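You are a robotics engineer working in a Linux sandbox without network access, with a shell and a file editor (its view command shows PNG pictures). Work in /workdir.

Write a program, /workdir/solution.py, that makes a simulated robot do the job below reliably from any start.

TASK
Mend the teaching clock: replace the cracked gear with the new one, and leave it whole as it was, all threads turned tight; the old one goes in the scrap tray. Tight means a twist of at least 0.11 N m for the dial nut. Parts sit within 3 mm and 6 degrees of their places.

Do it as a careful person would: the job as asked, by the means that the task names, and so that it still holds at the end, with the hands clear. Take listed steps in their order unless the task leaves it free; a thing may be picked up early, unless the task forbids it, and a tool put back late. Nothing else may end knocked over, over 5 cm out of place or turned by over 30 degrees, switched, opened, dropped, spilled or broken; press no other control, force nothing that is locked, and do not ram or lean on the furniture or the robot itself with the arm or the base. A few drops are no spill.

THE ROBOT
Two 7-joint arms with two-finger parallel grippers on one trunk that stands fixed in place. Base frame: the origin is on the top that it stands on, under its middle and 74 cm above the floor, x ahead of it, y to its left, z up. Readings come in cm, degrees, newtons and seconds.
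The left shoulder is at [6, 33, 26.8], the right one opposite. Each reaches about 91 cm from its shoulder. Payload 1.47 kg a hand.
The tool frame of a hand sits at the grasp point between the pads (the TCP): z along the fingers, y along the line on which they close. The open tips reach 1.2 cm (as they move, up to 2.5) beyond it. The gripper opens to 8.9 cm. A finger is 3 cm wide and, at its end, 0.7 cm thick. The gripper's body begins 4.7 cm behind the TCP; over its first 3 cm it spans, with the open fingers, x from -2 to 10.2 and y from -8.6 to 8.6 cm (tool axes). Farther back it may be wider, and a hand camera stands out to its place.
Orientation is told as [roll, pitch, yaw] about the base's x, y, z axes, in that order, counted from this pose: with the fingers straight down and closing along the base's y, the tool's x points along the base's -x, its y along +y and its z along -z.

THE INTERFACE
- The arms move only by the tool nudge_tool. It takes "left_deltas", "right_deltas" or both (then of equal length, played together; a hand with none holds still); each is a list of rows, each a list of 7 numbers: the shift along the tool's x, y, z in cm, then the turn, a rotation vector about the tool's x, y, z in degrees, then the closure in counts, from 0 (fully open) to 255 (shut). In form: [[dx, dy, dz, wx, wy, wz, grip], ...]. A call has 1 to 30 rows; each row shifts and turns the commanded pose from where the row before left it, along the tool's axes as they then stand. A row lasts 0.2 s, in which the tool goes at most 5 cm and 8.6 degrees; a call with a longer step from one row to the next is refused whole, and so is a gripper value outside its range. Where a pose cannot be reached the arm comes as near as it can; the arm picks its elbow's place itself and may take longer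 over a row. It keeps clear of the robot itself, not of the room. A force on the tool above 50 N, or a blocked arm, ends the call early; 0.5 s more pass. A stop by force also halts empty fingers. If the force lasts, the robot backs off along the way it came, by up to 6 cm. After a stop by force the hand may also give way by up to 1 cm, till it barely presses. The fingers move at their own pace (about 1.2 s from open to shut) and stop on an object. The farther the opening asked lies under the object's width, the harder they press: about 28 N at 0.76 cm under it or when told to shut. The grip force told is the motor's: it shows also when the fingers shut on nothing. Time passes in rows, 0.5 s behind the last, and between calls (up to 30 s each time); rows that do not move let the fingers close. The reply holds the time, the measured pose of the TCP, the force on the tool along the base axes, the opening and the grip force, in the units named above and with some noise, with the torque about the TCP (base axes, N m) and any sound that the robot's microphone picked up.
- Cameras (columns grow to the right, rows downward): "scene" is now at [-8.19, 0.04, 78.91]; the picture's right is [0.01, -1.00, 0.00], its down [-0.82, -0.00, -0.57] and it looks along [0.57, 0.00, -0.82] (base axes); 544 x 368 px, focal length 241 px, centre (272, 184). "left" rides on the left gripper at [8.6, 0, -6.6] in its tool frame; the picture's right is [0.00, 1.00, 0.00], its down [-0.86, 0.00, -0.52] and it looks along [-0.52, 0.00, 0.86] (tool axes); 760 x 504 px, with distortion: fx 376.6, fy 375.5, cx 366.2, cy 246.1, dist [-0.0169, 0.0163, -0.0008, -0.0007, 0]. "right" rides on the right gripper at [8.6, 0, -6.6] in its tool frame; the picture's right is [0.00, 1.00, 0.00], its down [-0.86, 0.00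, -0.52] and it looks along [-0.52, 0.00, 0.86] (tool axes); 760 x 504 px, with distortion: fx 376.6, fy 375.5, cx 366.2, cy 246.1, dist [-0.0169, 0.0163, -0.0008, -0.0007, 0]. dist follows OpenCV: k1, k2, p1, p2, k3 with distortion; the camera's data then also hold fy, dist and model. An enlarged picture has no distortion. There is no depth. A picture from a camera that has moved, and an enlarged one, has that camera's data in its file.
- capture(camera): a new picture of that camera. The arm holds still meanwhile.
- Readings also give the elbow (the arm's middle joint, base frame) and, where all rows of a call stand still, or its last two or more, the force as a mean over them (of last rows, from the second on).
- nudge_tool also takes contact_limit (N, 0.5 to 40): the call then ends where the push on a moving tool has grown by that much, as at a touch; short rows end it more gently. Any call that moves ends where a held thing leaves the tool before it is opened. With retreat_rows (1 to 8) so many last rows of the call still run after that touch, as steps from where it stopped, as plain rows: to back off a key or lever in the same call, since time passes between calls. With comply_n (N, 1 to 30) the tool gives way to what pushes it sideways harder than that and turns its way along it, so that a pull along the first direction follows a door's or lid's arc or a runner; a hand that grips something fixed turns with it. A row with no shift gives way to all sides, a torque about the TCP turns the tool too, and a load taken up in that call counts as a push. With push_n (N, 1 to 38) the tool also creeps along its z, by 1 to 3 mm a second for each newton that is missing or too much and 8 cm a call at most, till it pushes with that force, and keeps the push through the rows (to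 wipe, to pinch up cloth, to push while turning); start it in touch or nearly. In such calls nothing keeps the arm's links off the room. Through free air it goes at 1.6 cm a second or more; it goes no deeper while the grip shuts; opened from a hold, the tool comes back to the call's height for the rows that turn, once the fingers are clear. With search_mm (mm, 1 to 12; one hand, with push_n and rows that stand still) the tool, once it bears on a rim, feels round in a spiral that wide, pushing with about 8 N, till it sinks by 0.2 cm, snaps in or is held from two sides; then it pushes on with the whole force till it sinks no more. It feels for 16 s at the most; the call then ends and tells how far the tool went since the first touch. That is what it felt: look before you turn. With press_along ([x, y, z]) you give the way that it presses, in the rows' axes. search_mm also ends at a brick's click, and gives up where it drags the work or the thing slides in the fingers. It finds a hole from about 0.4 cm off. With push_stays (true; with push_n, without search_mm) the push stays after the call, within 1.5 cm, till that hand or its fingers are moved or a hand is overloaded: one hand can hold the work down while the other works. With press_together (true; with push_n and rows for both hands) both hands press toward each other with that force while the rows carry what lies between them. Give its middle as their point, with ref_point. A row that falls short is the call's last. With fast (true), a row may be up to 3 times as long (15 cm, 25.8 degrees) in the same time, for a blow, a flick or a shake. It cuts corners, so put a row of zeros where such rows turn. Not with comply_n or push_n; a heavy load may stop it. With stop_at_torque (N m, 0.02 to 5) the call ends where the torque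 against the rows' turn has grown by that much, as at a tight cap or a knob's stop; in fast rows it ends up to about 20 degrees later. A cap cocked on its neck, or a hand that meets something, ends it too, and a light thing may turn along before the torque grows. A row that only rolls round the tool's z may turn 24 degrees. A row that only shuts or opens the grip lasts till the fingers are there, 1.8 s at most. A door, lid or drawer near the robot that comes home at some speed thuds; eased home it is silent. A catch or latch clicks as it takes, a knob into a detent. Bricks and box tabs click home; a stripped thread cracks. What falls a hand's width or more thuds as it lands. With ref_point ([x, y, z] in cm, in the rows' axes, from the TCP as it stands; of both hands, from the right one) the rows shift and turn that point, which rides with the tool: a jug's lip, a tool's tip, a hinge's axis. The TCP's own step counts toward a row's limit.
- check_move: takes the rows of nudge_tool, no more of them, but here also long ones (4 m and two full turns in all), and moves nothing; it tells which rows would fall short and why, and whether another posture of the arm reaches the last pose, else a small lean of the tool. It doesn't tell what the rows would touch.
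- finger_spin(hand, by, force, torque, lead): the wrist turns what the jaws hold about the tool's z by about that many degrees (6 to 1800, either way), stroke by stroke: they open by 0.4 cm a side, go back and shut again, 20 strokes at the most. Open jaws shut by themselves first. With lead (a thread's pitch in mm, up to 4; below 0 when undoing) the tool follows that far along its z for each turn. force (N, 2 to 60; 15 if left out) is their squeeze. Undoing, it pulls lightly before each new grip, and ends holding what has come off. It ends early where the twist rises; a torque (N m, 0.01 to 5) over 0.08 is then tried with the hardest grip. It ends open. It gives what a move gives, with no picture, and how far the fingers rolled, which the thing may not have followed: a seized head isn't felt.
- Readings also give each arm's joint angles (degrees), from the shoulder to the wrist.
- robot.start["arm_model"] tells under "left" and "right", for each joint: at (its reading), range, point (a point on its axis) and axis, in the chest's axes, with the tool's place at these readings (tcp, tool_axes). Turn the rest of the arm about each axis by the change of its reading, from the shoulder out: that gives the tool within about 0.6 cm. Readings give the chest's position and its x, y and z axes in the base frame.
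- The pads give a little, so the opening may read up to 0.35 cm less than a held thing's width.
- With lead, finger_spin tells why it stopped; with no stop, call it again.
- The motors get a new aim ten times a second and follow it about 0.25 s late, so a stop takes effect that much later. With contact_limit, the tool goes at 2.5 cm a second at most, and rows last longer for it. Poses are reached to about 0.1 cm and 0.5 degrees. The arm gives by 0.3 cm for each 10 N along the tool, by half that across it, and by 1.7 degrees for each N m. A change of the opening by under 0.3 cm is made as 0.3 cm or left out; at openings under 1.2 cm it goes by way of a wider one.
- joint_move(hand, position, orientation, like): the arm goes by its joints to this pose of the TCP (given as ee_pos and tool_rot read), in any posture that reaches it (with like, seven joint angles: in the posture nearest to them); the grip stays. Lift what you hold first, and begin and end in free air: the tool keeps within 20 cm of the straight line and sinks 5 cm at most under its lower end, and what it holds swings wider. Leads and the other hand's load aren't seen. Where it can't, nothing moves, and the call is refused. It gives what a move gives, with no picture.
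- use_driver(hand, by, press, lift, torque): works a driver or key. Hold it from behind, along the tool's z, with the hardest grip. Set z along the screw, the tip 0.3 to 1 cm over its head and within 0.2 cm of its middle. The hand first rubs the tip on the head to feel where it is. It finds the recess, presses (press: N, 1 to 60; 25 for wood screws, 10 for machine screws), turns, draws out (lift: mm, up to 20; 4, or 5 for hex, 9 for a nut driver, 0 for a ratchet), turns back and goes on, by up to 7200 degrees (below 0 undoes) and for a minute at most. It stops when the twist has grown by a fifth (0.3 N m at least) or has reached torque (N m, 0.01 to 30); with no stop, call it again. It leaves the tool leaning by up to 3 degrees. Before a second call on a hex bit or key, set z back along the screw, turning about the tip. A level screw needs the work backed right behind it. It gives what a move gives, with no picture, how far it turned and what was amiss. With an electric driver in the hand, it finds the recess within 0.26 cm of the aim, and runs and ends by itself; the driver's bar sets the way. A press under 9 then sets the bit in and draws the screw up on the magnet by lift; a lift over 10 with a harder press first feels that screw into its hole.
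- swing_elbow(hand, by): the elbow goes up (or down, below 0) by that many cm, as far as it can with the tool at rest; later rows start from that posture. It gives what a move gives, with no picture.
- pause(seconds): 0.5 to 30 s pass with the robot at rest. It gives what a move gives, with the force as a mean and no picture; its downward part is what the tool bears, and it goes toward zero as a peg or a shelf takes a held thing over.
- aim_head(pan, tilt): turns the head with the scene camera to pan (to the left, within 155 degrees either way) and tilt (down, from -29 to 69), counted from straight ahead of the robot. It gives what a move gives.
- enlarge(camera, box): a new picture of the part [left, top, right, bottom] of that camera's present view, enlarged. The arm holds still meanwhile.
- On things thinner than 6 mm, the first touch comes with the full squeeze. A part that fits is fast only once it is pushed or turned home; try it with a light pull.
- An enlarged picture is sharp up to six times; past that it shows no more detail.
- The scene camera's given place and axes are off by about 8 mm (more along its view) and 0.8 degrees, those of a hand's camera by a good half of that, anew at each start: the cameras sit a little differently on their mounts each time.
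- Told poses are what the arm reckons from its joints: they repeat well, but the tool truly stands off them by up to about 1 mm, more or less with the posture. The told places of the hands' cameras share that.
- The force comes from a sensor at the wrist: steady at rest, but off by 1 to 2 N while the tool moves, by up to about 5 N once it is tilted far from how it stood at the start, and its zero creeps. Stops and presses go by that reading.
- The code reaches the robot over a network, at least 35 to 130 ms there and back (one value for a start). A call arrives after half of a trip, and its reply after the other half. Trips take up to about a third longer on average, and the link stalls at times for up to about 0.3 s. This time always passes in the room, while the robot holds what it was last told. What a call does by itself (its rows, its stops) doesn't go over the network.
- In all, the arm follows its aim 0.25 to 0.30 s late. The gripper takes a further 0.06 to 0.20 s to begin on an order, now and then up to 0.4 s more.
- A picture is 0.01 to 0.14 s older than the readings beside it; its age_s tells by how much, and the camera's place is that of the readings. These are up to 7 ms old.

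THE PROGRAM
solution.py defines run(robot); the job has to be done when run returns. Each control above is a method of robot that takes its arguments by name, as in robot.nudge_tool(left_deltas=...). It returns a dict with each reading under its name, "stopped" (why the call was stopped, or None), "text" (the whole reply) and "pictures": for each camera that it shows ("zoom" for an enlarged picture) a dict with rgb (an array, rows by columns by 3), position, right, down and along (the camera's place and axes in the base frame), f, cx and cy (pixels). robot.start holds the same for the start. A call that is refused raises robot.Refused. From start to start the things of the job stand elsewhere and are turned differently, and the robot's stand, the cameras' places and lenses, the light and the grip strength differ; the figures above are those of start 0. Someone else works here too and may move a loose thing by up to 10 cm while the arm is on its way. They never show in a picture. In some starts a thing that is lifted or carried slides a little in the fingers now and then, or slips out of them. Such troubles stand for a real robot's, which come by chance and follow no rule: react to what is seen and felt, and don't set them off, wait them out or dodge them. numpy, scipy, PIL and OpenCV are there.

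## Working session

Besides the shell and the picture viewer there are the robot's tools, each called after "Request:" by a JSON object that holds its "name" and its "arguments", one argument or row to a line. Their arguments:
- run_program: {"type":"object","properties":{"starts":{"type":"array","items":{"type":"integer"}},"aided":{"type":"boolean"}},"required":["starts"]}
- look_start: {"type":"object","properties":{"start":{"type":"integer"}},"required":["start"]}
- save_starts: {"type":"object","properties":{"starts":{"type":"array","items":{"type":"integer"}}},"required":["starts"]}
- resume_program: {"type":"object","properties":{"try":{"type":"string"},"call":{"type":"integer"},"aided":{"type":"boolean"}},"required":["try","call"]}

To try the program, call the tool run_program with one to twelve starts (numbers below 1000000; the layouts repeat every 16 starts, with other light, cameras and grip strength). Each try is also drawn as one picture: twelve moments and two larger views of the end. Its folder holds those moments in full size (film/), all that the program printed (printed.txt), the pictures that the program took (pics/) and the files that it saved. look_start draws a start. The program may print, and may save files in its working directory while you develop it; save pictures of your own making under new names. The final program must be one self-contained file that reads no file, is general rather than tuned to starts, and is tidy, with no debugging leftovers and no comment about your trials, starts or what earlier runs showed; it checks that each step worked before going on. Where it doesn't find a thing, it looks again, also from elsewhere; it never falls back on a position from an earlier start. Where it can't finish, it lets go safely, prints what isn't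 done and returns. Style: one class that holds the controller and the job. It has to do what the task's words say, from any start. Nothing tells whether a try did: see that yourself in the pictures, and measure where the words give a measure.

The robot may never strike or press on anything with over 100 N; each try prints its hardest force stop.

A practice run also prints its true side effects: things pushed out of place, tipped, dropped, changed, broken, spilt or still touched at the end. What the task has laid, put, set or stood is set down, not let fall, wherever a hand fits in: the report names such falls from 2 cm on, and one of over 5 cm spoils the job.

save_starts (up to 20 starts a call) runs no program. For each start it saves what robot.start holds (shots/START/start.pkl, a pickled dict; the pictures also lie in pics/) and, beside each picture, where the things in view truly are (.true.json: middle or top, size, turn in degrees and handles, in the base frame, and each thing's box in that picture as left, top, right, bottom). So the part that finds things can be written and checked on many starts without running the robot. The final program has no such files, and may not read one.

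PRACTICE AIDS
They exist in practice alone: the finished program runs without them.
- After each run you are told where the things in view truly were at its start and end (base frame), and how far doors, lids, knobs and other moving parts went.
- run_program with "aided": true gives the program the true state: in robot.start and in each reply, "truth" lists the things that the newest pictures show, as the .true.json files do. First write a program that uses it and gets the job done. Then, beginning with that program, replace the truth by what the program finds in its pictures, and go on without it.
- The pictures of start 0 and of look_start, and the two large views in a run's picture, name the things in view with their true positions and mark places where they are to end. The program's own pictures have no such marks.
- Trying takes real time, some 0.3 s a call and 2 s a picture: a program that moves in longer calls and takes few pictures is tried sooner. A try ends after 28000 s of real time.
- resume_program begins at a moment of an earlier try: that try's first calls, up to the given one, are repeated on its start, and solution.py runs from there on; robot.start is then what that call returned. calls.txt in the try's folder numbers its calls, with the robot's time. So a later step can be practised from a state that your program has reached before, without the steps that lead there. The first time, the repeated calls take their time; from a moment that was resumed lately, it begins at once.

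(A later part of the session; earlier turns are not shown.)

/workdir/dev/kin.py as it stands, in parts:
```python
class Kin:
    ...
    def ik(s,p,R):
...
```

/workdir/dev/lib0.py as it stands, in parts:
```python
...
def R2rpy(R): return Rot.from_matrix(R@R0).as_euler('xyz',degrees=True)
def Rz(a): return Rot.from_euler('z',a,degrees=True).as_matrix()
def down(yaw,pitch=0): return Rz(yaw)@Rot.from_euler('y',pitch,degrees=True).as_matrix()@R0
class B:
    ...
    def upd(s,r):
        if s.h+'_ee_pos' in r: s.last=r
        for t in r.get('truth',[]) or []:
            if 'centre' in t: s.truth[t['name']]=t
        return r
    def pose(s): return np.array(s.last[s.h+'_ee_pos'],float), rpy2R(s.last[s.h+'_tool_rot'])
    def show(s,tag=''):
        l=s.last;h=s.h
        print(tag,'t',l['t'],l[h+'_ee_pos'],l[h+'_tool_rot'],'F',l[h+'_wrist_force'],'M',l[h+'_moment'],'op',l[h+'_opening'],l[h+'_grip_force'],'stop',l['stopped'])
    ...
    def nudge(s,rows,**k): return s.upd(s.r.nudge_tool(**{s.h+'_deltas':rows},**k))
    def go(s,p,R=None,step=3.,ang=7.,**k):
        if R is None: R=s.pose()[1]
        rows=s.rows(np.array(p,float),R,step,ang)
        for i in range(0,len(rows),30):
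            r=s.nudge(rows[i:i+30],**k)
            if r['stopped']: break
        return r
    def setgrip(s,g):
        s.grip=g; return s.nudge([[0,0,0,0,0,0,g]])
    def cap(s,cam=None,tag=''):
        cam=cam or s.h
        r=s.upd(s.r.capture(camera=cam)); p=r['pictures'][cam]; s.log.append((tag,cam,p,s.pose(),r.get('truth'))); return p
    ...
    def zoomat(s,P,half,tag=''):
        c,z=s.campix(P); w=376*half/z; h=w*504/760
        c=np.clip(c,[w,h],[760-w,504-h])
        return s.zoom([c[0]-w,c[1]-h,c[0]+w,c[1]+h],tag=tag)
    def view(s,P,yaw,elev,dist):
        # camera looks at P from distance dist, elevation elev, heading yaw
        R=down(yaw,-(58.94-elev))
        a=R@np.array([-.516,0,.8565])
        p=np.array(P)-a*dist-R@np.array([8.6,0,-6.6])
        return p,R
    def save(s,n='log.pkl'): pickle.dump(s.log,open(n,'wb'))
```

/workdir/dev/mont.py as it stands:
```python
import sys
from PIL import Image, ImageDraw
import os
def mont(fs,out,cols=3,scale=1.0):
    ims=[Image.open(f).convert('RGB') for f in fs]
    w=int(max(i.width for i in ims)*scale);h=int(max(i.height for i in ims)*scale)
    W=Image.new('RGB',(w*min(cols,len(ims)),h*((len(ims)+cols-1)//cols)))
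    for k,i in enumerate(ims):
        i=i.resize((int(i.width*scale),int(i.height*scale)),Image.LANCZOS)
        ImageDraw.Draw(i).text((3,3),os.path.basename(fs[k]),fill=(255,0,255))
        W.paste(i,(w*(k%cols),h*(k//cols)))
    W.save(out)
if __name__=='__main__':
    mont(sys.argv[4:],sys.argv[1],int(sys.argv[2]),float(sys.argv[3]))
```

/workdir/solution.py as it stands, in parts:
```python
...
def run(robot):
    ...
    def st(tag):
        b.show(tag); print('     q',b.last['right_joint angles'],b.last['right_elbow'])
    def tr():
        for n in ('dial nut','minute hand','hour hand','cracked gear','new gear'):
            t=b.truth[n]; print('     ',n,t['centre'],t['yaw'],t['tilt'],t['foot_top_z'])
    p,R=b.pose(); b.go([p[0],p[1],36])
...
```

View /workdir/pics/a.png

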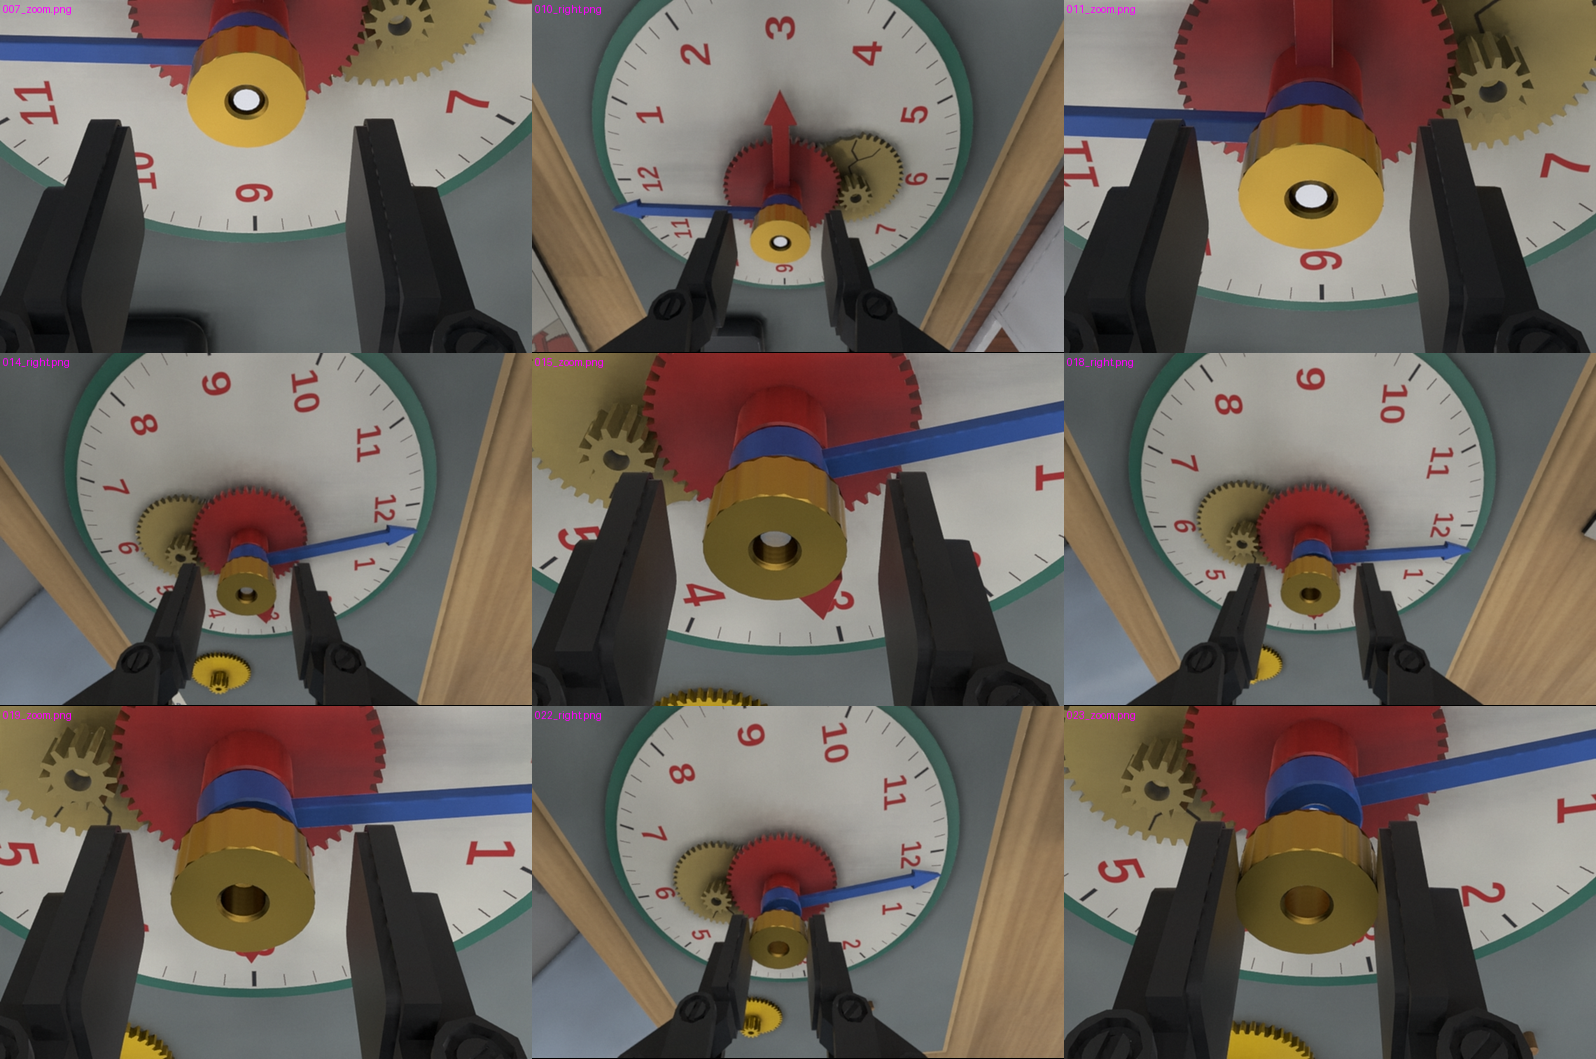

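```bash
cd /workdir/dev; cat > e3.py <<'E'
TIP=2.55
def run(robot):
    t0=time.time()
    b=B(robot,'right')
    c=np.array([51.1,-21.6,0]); th=-1
    W=lambda x,y,z: c+Rz(th)@np.array([x,y,z])
    cam=lambda a: down(th+a+180)   # camera toward board angle a
    cnt=lambda w: int(np.interp(w,[0,1.2,2.28,3.29,5.4,8.88],[255,220,190,160,100,0]))
    def fine(p,R):
        b.go(p,R); b.go(p,R)
    def snap(tag,half=5):
        p,R=b.pose(); b.zoomat(p+R@[0,0,2.2],half,tag=tag)
    def st(tag):
        b.show(tag); print('     q',b.last['right_joint angles'],b.last['right_elbow'], 'wall',round(time.time()-t0))
    def tr(*ns):
        for n in ns or ('dial nut','minute hand','hour hand','cracked gear','new gear'):
            t=b.truth[n]; print('     ',n,t['centre'],t['yaw'],t['tilt'],t['foot_top_z'])
    def up(dz,step=1): b.go(b.pose()[0]+[0,0,dz],step=step)
    def put(x,y,z,R,op,name):
        p=b.pose()[0]; b.go(W(x,y,p[2]),R); fine(W(x,y,z+.4),R)
        b.go(W(x,y,z-.4),R,step=.1,contact_limit=3); st('put '+name)
        b.setgrip(cnt(op)); snap('put'); tr(name); up(13.5-b.pose()[0][2],2)
    def take(x,y,z,R,op,name,lift=13):
        b.grip=cnt(op); b.go(W(x,y,13.5),R); fine(W(x,y,z+2.5),R); snap('pre '+name); fine(W(x,y,z),R); st('at '+name)
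        b.setgrip(255); st('grip '+name); snap('grip'); tr(name)
        b.go(W(x,y,lift),R,step=.5,contact_limit=10); st('lift'); snap('lift'); tr(name)
    b.grip=255
    up(2); st('nut up'); snap('nut'); tr()
    b.go(b.pose()[0],cam(90));
    put(-16,-2,.8+.2+TIP,cam(90),4.5,'dial nut')
    take(0,0,6.15+TIP,cam(90),4,'minute hand')
    put(-22,-11,.8+.15+TIP,cam(90),4,'minute hand')
    take(0,0,4.65+TIP,cam(0),3.8,'hour hand')
    put(15,3,.8+.85+TIP,cam(0),4,'hour hand')
    take(0,-4.2,3.65+TIP,cam(0),3.8,'cracked gear')
    b.cap(); b.zoomat(W(0,-2,4),5)
    put(-24,8,1.2+.85+TIP,cam(0),4,'cracked gear')
    for a,el in ((0,59),(0,30),(-90,35),(-90,85)):
        p,R=b.view(W(0,-2,4.5),th+a+180,el,20); b.go(p,R); b.zoomat(W(0,-2,4.5),6.5); st('view')
    b.go(W(0,0,15),cam(0))
    take(18.5,-7,.8+.85+TIP,cam(0),3.8,'new gear',lift=9)
    b.go(W(0,-4.2,9),cam(0)); fine(W(0,-4.2,8.2),cam(0)); snap('over stud'); st('over stud')
    b.save()
E
cat lib0.py kin.py e3.py > ../solution.py
```

```text
(no output)
```

Request:
{"name": "resume_program", "arguments": {
  "try": "007_start2",
  "call": 19,
  "aided": true
}}

```text
start 2: the program ran to its end; ended at 304 s after 86 calls; force stops 0; side effects: clock gear is still touched; picture: runs/008_start2/film.png
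truly, at the start (base frame, cm): teaching clock dial middle [51.1, -21.6, 4.5], turned -1.0 degrees; new gear middle [69.5, -28.9, 1.9], turned -1.0 degrees; hour hand middle [52.5, -21.7, 4.9], turned -1.0 degrees; minute hand middle [51.2, -17.6, 6.3], turned 89.0 degrees; dial nut middle [51.1, -21.6, 7.8], turned -1.0 degrees; cracked gear middle [51.0, -25.8, 3.9], turned -1.0 degrees; scrap tray top [27.2, -13.3, 1.2], turned -1.0 degrees; leaflet middle [34.2, 11.7, 13.3], turned -8.0 degrees; clock lesson board middle [51.1, -21.6, 0.9], turned -1.0 degrees; scrap tray middle [27.2, -13.3, 1.9], turned -1.0 degrees
truly, at the end (base frame, cm): teaching clock dial middle [51.1, -21.6, 4.5], turned -1.0 degrees; small gear middle [51.1, -21.7, 3.3], turned -1.0 degrees; new gear middle [51.1, -25.9, 5.9], turned -1.0 degrees; hour hand middle [67.6, -18.9, 1.9], turned 0.0 degrees; minute hand middle [29.0, -28.2, 1.3], turned 90.0 degrees; dial nut middle [35.2, -23.4, 1.4], turned 89.0 degrees; cracked gear middle [27.2, -13.2, 2.3], turned -1.0 degrees; scrap tray top [27.2, -13.3, 1.2], turned -1.0 degrees; clock lesson board middle [51.1, -21.6, 0.9], turned -1.0 degrees; scrap tray middle [27.2, -13.3, 1.9], turned -1.0 degrees; leaflet middle [34.2, 11.7, 13.3], turned -8.0 degrees
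0, 16.4] [17.99, -33.69, 54.01] wall 207
      cracked gear [51.0, -25.9, 3.9] -1.0 0 [2.8, 4.9]
lift t 264.1 [51.04, -25.76, 13.04] [-0.1, 0.1, 179.4] F [-0.5, 0.0, 0.1] M [0.01, -0.08, -0.01] op 1.6 28.1 stop None
     q [-13.4, 5.3, 22.8, 128.4, -2.8, 46.7, 11.8] [13.79, -32.79, 55.48] wall 219
      cracked gear [51.0, -25.8, 10.7] 0.0 0 [9.7, 11.8]
put cracked gear t 270.6 [27.21, -13.2, 4.6] [-0.2, 0.1, 179.0] F [-0.4, 0.1, 0.4] M [0.03, -0.06, 0.0] op 1.6 28.1 stop stopped in row 6 (right hand): the force on the tool changed by as much as was asked; the commanded pose now lies on the row's line, as far along as the tool got
     q [3.8, -15.1, 44.6, 164.6, 23.2, 28.0, 27.7] [1.71, -29.6, 56.1] wall 237
      cracked gear [27.2, -13.2, 2.3] -1.0 0 [1.2, 3.3]
view t 276.1 [52.79, -23.67, 15.04] [0.0, -0.1, 179.0] F [-0.4, 0.2, 0.5] M [-0.03, -0.07, -0.01] op 4.0 0.0 stop None
     q [-12.3, 7.4, 24.2, 122.3, -3.9, 51.1, 15.2] [14.78, -32.73, 55.19] wall 248
view t 277.9 [57.62, -23.73, 12.86] [-0.1, -28.5, 179.0] F [-0.7, 0.2, 0.2] M [0.0, -0.1, 0.03] op 4.0 0.0 stop None
     q [-5.9, 42.3, 20.9, 74.6, -7.0, 93.2, 15.7] [29.38, -33.6, 45.19] wall 252
view t 282.0 [51.0, -29.31, 13.48] [0.2, -23.9, 89.1] F [-0.3, -0.4, 0.2] M [0.03, -0.05, -0.06] op 4.0 0.0 stop None
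     q [-19.0, 5.7, 14.2, 128.3, 29.0, 51.8, 66.7] [13.98, -34.4, 55.39] wall 260
view t 285.0 [51.1, -20.66, 14.71] [0.1, 25.8, 88.9] F [-0.5, 0.2, -0.1] M [-0.03, -0.06, 0.06] op 4.0 0.1 stop None
     q [5.8, 14.5, 21.3, 114.1, -30.0, 68.6, 133.4] [17.82, -29.92, 53.88] wall 266
at new gear t 294.8 [69.38, -28.95, 4.12] [0.0, 0.1, 178.9] F [-0.6, 0.1, 0.3] M [-0.01, -0.08, 0.0] op 3.72 0.0 stop None
     q [-8.9, 45.8, 16.7, 83.7, -15.0, 52.6, 13.3] [30.5, -35.29, 43.62] wall 283
grip new gear t 296.2 [69.38, -28.95, 4.13] [0.0, 0.1, 178.9] F [-0.3, -0.2, 0.5] M [0.01, -0.06, 0.0] op 1.6 27.9 stop None
     q [-8.9, 45.8, 16.7, 83.7, -15.0, 52.6, 13.3] [30.5, -35.29, 43.62] wall 289
      new gear [69.5, -29.0, 1.9] -1.0 0 [0.8, 2.9]
lift t 299.7 [69.51, -28.95, 9.02] [-0.1, -0.3, 178.9] F [-0.5, -0.1, 0.0] M [0.01, -0.08, 0.0] op 1.6 28.1 stop None
     q [-9.1, 42.1, 17.4, 81.4, -13.4, 58.9, 12.2] [29.32, -35.09, 45.2] wall 299
      new gear [69.6, -29.0, 6.7] -1.0 0 [5.7, 7.8]
over stud t 303.5 [50.96, -25.85, 8.17] [-0.1, 0.1, 178.8] F [-0.4, 0.0, -0.1] M [-0.01, -0.05, -0.01] op 1.6 27.9 stop None
     q [-12.7, 11.1, 21.8, 131.0, -6.5, 38.8, 14.9] [16.6, -33.41, 54.62] wall 311
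```

```bash
cd /workdir; d=$(ls -d runs/* | tail -1); echo $d; cat $d/printed.txt | sed 's/; the commanded pose.*//' | cut -c1-220
```

```text
runs/008_start2
nut up t 204.4 [51.06, -21.63, 13.36] [-0.2, 0.4, -11.1] F [-0.3, 0.1, -0.8] M [-0.02, -0.05, 0.0] op 2.81 27.9 stop None
     q [-5.9, 6.8, 20.4, 125.8, -3.2, 48.3, -152.3] [14.51, -32.0, 55.29] wall 8
      dial nut [51.1, -21.7, 11.1] 169.0 0 [10.5, 11.7]
      minute hand [51.2, -17.6, 6.2] 89.0 6 [5.1, 7.2]
      hour hand [52.5, -21.7, 4.9] -1.0 0 [3.8, 5.9]
      cracked gear [51.0, -25.8, 3.9] -1.0 0 [2.8, 4.9]
      new gear [69.5, -28.9, 1.9] -1.0 0 [0.8, 2.9]
put dial nut t 213.2 [35.11, -23.33, 3.69] [0.1, -0.1, -91.1] F [-0.5, -0.1, 0.1] M [0.0, -0.08, 0.01] op 2.81 28.4 stop stopped in row 5 (right hand): the force on the tool changed by as much as was asked
     q [2.0, -6.5, 17.5, 162.2, 4.5, 24.0, -73.6] [7.6, -31.41, 56.49] wall 55
      dial nut [35.2, -23.4, 1.4] 89.0 0 [0.8, 2.0]
at minute hand t 221.1 [51.17, -21.6, 8.72] [0.2, 0.0, -90.8] F [-0.4, 0.3, 0.2] M [-0.04, -0.08, 0.0] op 4.0 0.0 stop None
     q [1.3, 11.5, 13.0, 128.5, -4.1, 40.1, -72.0] [16.8, -31.61, 54.5] wall 78
grip minute hand t 222.4 [51.1, -21.57, 8.68] [0.0, 0.0, -90.8] F [-2.5, -0.5, 0.1] M [0.03, -0.03, 0.0] op 2.21 27.8 stop None
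     q [1.3, 11.5, 13.0, 128.5, -4.1, 40.3, -72.0] [16.8, -31.61, 54.5] wall 85
      minute hand [51.1, -17.6, 6.5] 91.0 1 [5.8, 7.1]
lift t 224.9 [51.08, -21.55, 13.04] [0.2, 0.0, -90.8] F [-0.5, 0.0, -0.1] M [0.0, -0.08, -0.01] op 2.21 28.0 stop None
     q [0.9, 6.6, 13.5, 126.5, -2.2, 46.9, -73.4] [14.38, -31.6, 55.29] wall 99
      minute hand [51.1, -17.6, 10.8] 91.0 1 [10.1, 11.5]
put minute hand t 231.4 [28.98, -32.22, 3.51] [-0.3, 0.2, -91.2] F [-0.9, -0.2, 0.4] M [0.02, -0.12, 0.0] op 2.21 28.0 stop stopped in row 6 (right hand): the force on the tool changed by as much as was asked
     q [-1.7, -21.9, 5.1, 176.7, 5.0, 25.5, -90.3] [-0.11, -32.38, 55.9] wall 119
      minute hand [29.0, -28.2, 1.3] 90.0 1 [0.7, 1.9]
at hour hand t 240.9 [51.08, -21.65, 7.17] [0.0, 0.2, 179.1] F [-0.3, 0.3, 0.1] M [-0.05, -0.04, 0.0] op 4.0 0.1 stop None
     q [-9.1, 14.2, 23.3, 129.0, -9.2, 38.1, 21.8] [17.98, -32.81, 53.99] wall 140
grip hour hand t 242.3 [51.08, -21.65, 7.17] [0.0, 0.2, 178.6] F [-0.3, 0.1, 0.3] M [-0.02, -0.05, 0.0] op 2.21 27.8 stop None
     q [-9.0, 14.2, 23.3, 129.0, -9.2, 38.1, 22.3] [17.98, -32.81, 53.99] wall 146
      hour hand [52.5, -21.7, 4.9] -1.0 0 [3.8, 6.0]
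lift t 245.3 [51.1, -21.57, 13.1] [0.4, -0.2, 179.1] F [-0.2, 0.1, -0.1] M [-0.01, -0.04, 0.0] op 2.21 27.5 stop None
     q [-9.8, 7.3, 24.6, 125.9, -4.5, 47.8, 18.5] [14.7, -32.3, 55.3] wall 158
      hour hand [52.5, -21.6, 10.8] 0.0 1 [9.7, 11.9]
put hour hand t 251.1 [66.16, -18.82, 4.15] [0.1, 0.1, 179.1] F [-0.3, 0.0, 0.3] M [0.0, -0.07, 0.01] op 2.21 27.6 stop stopped in row 7 (right hand): the force on the tool changed by as much as was asked
     q [-2.5, 43.1, 19.9, 89.3, -17.6, 50.6, 24.7] [29.69, -32.2, 44.81] wall 180
      hour hand [67.6, -18.9, 1.9] 0.0 0 [0.8, 2.9]
at cracked gear t 259.2 [51.06, -25.93, 6.16] [0.0, 0.0, 178.9] F [-0.4, 0.0, 0.0] M [-0.01, -0.06, 0.0] op 4.0 0.0 stop None
     q [-12.6, 14.1, 21.4, 131.1, -8.7, 36.0, 16.3] [17.99, -33.69, 54.01] wall 201
grip cracked gear t 260.6 [51.07, -25.88, 6.17] [0.0, 0.0, 178.9] F [-0.4, 0.6, 0.2] M [0.0, -0.07, 0.0] op 1.6 27.0 stop None
     q [-12.5, 14.1, 21.4, 131.1, -8.7, 36.0, 16.4] [17.99, -33.69, 54.01] wall 207
      cracked gear [51.0, -25.9, 3.9] -1.0 0 [2.8, 4.9]
lift t 264.1 [51.04, -25.76, 13.04] [-0.1, 0.1, 179.4] F [-0.5, 0.0, 0.1] M [0.01, -0.08, -0.01] op 1.6 28.1 stop None
     q [-13.4, 5.3, 22.8, 128.4, -2.8, 46.7, 11.8] [13.79, -32.79, 55.48] wall 219
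      cracked gear [51.0, -25.8, 10.7] 0.0 0 [9.7, 11.8]
put cracked gear t 270.6 [27.21, -13.2, 4.6] [-0.2, 0.1, 179.0] F [-0.4, 0.1, 0.4] M [0.03, -0.06, 0.0] op 1.6 28.1 stop stopped in row 6 (right hand): the force on the tool changed by as much as was asked
     q [3.8, -15.1, 44.6, 164.6, 23.2, 28.0, 27.7] [1.71, -29.6, 56.1] wall 237
      cracked gear [27.2, -13.2, 2.3] -1.0 0 [1.2, 3.3]
view t 276.1 [52.79, -23.67, 15.04] [0.0, -0.1, 179.0] F [-0.4, 0.2, 0.5] M [-0.03, -0.07, -0.01] op 4.0 0.0 stop None
     q [-12.3, 7.4, 24.2, 122.3, -3.9, 51.1, 15.2] [14.78, -32.73, 55.19] wall 248
view t 277.9 [57.62, -23.73, 12.86] [-0.1, -28.5, 179.0] F [-0.7, 0.2, 0.2] M [0.0, -0.1, 0.03] op 4.0 0.0 stop None
     q [-5.9, 42.3, 20.9, 74.6, -7.0, 93.2, 15.7] [29.38, -33.6, 45.19] wall 252
view t 282.0 [51.0, -29.31, 13.48] [0.2, -23.9, 89.1] F [-0.3, -0.4, 0.2] M [0.03, -0.05, -0.06] op 4.0 0.0 stop None
     q [-19.0, 5.7, 14.2, 128.3, 29.0, 51.8, 66.7] [13.98, -34.4, 55.39] wall 260
view t 285.0 [51.1, -20.66, 14.71] [0.1, 25.8, 88.9] F [-0.5, 0.2, -0.1] M [-0.03, -0.06, 0.06] op 4.0 0.1 stop None
     q [5.8, 14.5, 21.3, 114.1, -30.0, 68.6, 133.4] [17.82, -29.92, 53.88] wall 266
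at new gear t 294.8 [69.38, -28.95, 4.12] [0.0, 0.1, 178.9] F [-0.6, 0.1, 0.3] M [-0.01, -0.08, 0.0] op 3.72 0.0 stop None
     q [-8.9, 45.8, 16.7, 83.7, -15.0, 52.6, 13.3] [30.5, -35.29, 43.62] wall 283
grip new gear t 296.2 [69.38, -28.95, 4.13] [0.0, 0.1, 178.9] F [-0.3, -0.2, 0.5] M [0.01, -0.06, 0.0] op 1.6 27.9 stop None
     q [-8.9, 45.8, 16.7, 83.7, -15.0, 52.6, 13.3] [30.5, -35.29, 43.62] wall 289
      new gear [69.5, -29.0, 1.9] -1.0 0 [0.8, 2.9]
lift t 299.7 [69.51, -28.95, 9.02] [-0.1, -0.3, 178.9] F [-0.5, -0.1, 0.0] M [0.01, -0.08, 0.0] op 1.6 28.1 stop None
     q [-9.1, 42.1, 17.4, 81.4, -13.4, 58.9, 12.2] [29.32, -35.09, 45.2] wall 299
      new gear [69.6, -29.0, 6.7] -1.0 0 [5.7, 7.8]
over stud t 303.5 [50.96, -25.85, 8.17] [-0.1, 0.1, 178.8] F [-0.4, 0.0, -0.1] M [-0.01, -0.05, -0.01] op 1.6 27.9 stop None
     q [-12.7, 11.1, 21.8, 131.0, -6.5, 38.8, 14.9] [16.6, -33.41, 54.62] wall 311
```

```bash
cd /workdir; p=runs/008_start2/pics; ls $p/*.png | wc -l; ls $p/*.png | xargs -n1 basename | tr '\n' ' '; python3 dev/mont.py pics/a.png 4 0.65 $(ls $p/*zoom.png | sort | tail -22 | head -12);  python3 dev/mont.py pics/b.png 3 0.9 $(ls $p/*zoom.png | sort | tail -10 | grep -v xxx | sed -n '1p;3,10p')
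```

```text
25
024_zoom.png 026_zoom.png 034_zoom.png 039_zoom.png 043_zoom.png 045_zoom.png 052_zoom.png 057_zoom.png 062_zoom.png 064_zoom.png 070_zoom.png 076_zoom.png 080_zoom.png 082_zoom.png 083_right.png 084_zoom.png 091_zoom.png 094_zoom.png 096_zoom.png 098_zoom.png 101_zoom.png 106_zoom.png 110_zoom.png 113_zoom.png 117_zoom.png 
```

View /workdir/pics/a.png

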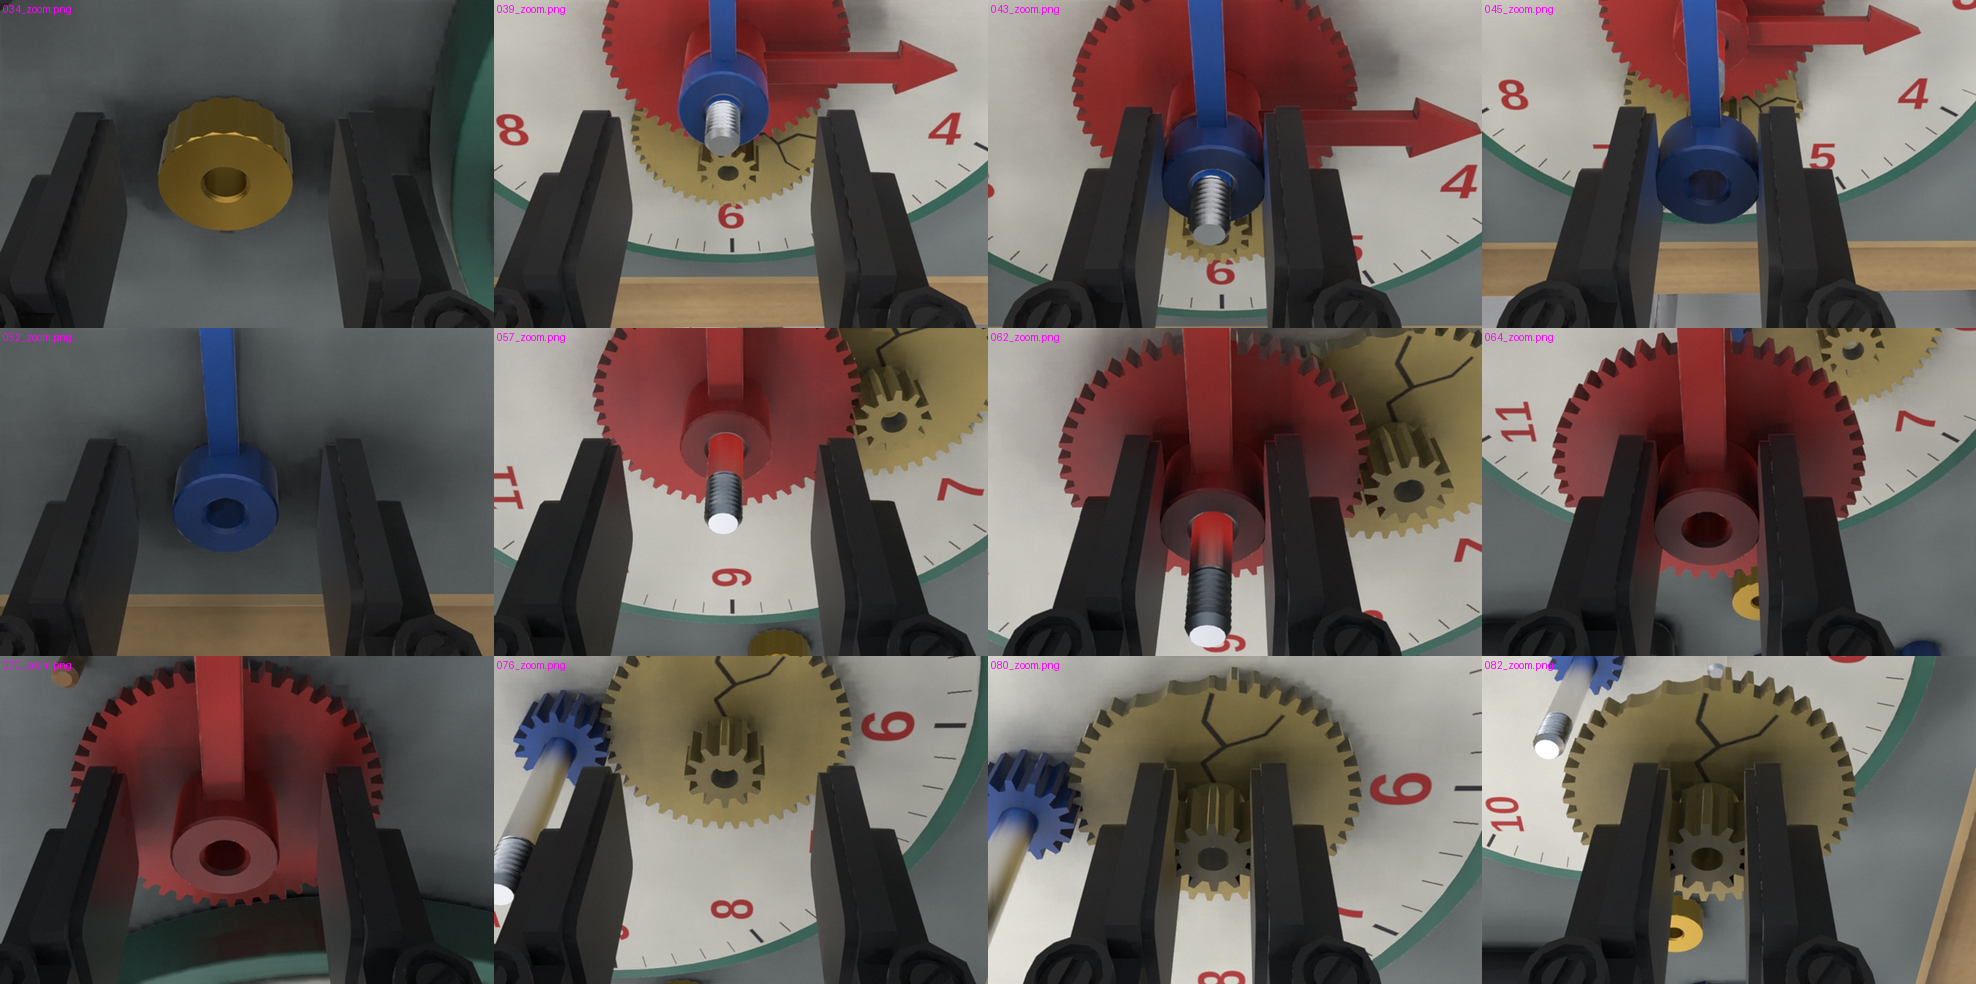

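View /workdir/pics/b.png

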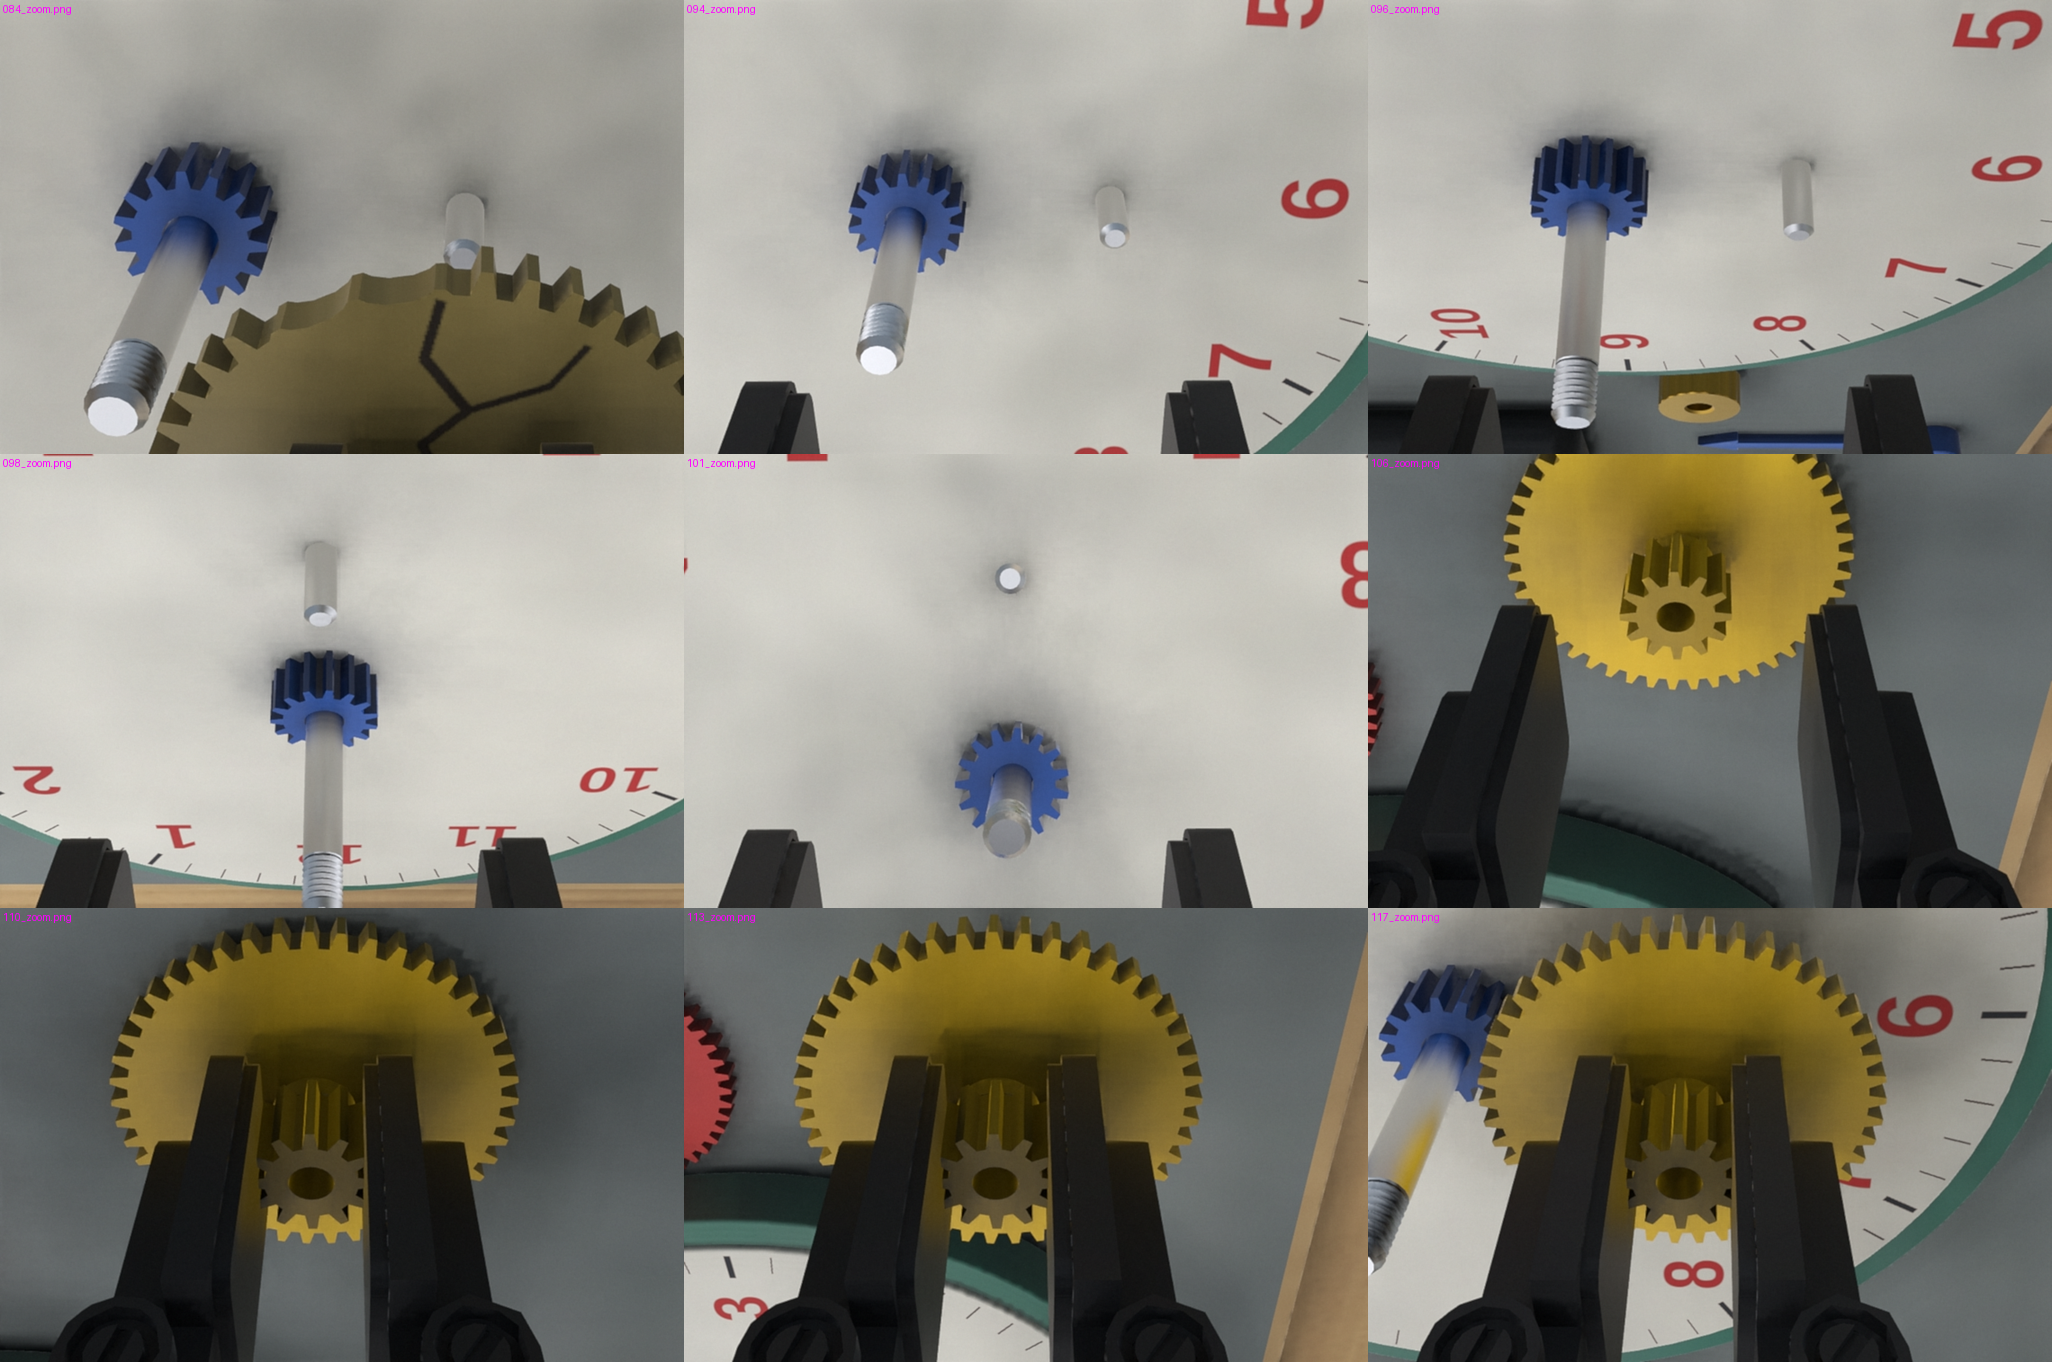

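```bash
cd /workdir/dev; cat > e4.py <<'E'
TIP=2.55
def run(robot):
    t0=time.time()
    T={t['name']:t for t in robot.start['truth'] if 'centre' in t}
    d=T['teaching clock dial']; c=np.array(d['centre'])*[1,1,0]; th=d['yaw']
    W=lambda x,y,z: c+Rz(th)@np.array([x,y,z])
    h='left' if (c[1]>0 and th<90) else 'right'; o='right' if h=='left' else 'left'
    b=B(robot,h); bo=B(robot,o); k=Kin(robot.start['arm_model'][h],np.array(robot.start['chest position']))
    cam=lambda a: down(th+a+180)   # camera toward board angle a
    cnt=lambda w: int(np.interp(w,[0,1.2,2.28,3.29,5.4,8.88],[255,220,190,160,100,0]))
    def st(tag):
        b.show(tag); print('     q',b.last[h+'_joint angles'],b.last[h+'_elbow'], 'wall',round(time.time()-t0))
    def tr(*ns):
        for n in ns:
            t=b.truth[n]; print('     ',n,t['centre'],t['yaw'],t['tilt'],t['foot_top_z'])
    p,R=bo.pose(); bo.go([p[0],p[1],42],step=5); bo.go([48,(28 if o=='left' else -33),44],step=5); bo.show('parked')
    p,R=b.pose(); b.go([p[0],p[1],34],step=5)
    sh=np.array([6,33 if h=='left' else -33]); az=np.degrees(np.arctan2(*(c[:2]-sh)[::-1])); a0=az-th
    q,e=k.ik(W(0,0,30),cam(a0)); print(q,e)
    r=b.upd(robot.joint_move(hand=h,position=W(0,0,30).tolist(),orientation=R2rpy(cam(a0)).tolist(),like=q.tolist())); st('jm'); b.cap()
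    b.grip=cnt(3.8)
    b.go(W(0,0,16),cam(a0),step=5); st('above'); b.cap()
    for dx in (0,0,.05,.05,.05,-.05,-.05,-.05,.2,0,-.2):
        p,R=b.pose(); b.nudge([[dx,0,0,0,0,0,b.grip]]); print('step',dx,R.T@(b.pose()[0]-p),b.last[h+'_tool_rot'],b.last['t'])
    for dz in (1,1,1,-1,-2):
        p,R=b.pose(); b.nudge([[0,0,dz,0,0,0,b.grip]]); print('stepz',dz,R.T@(b.pose()[0]-p),b.last[h+'_tool_rot'],b.last['t'])
    def roll(deg,dz=0,**kw):
        n=int(np.ceil(abs(deg)/24)); return b.nudge([[0,0,dz/n,0,0,deg/n,b.grip]]*n,**kw)
    roll(150); st('rolled'); b.cap()
    R=down(b.last[h+'_tool_rot'][2]); b.go(W(0,0,11),R); b.go(W(0,0,7.4+TIP),R); st('at'); b.cap()
    for i in range(3):
        b.setgrip(255); st('grip')
        roll(-300,-.104); st('stroke')
        b.nudge([[0,0,-.15,0,0,0,255]]); st('pull'); 
        if i==0: b.cap(); tr('dial nut','teaching clock dial','minute hand')
        b.nudge([[0,0,.15,0,0,0,255]]); 
        b.setgrip(cnt(3.8)); roll(300); st('back')
    b.cap(); tr('dial nut','teaching clock dial','minute hand')
    b.save()
E
cat lib0.py kin.py e4.py > ../solution.py
```

```text
(no output)
```

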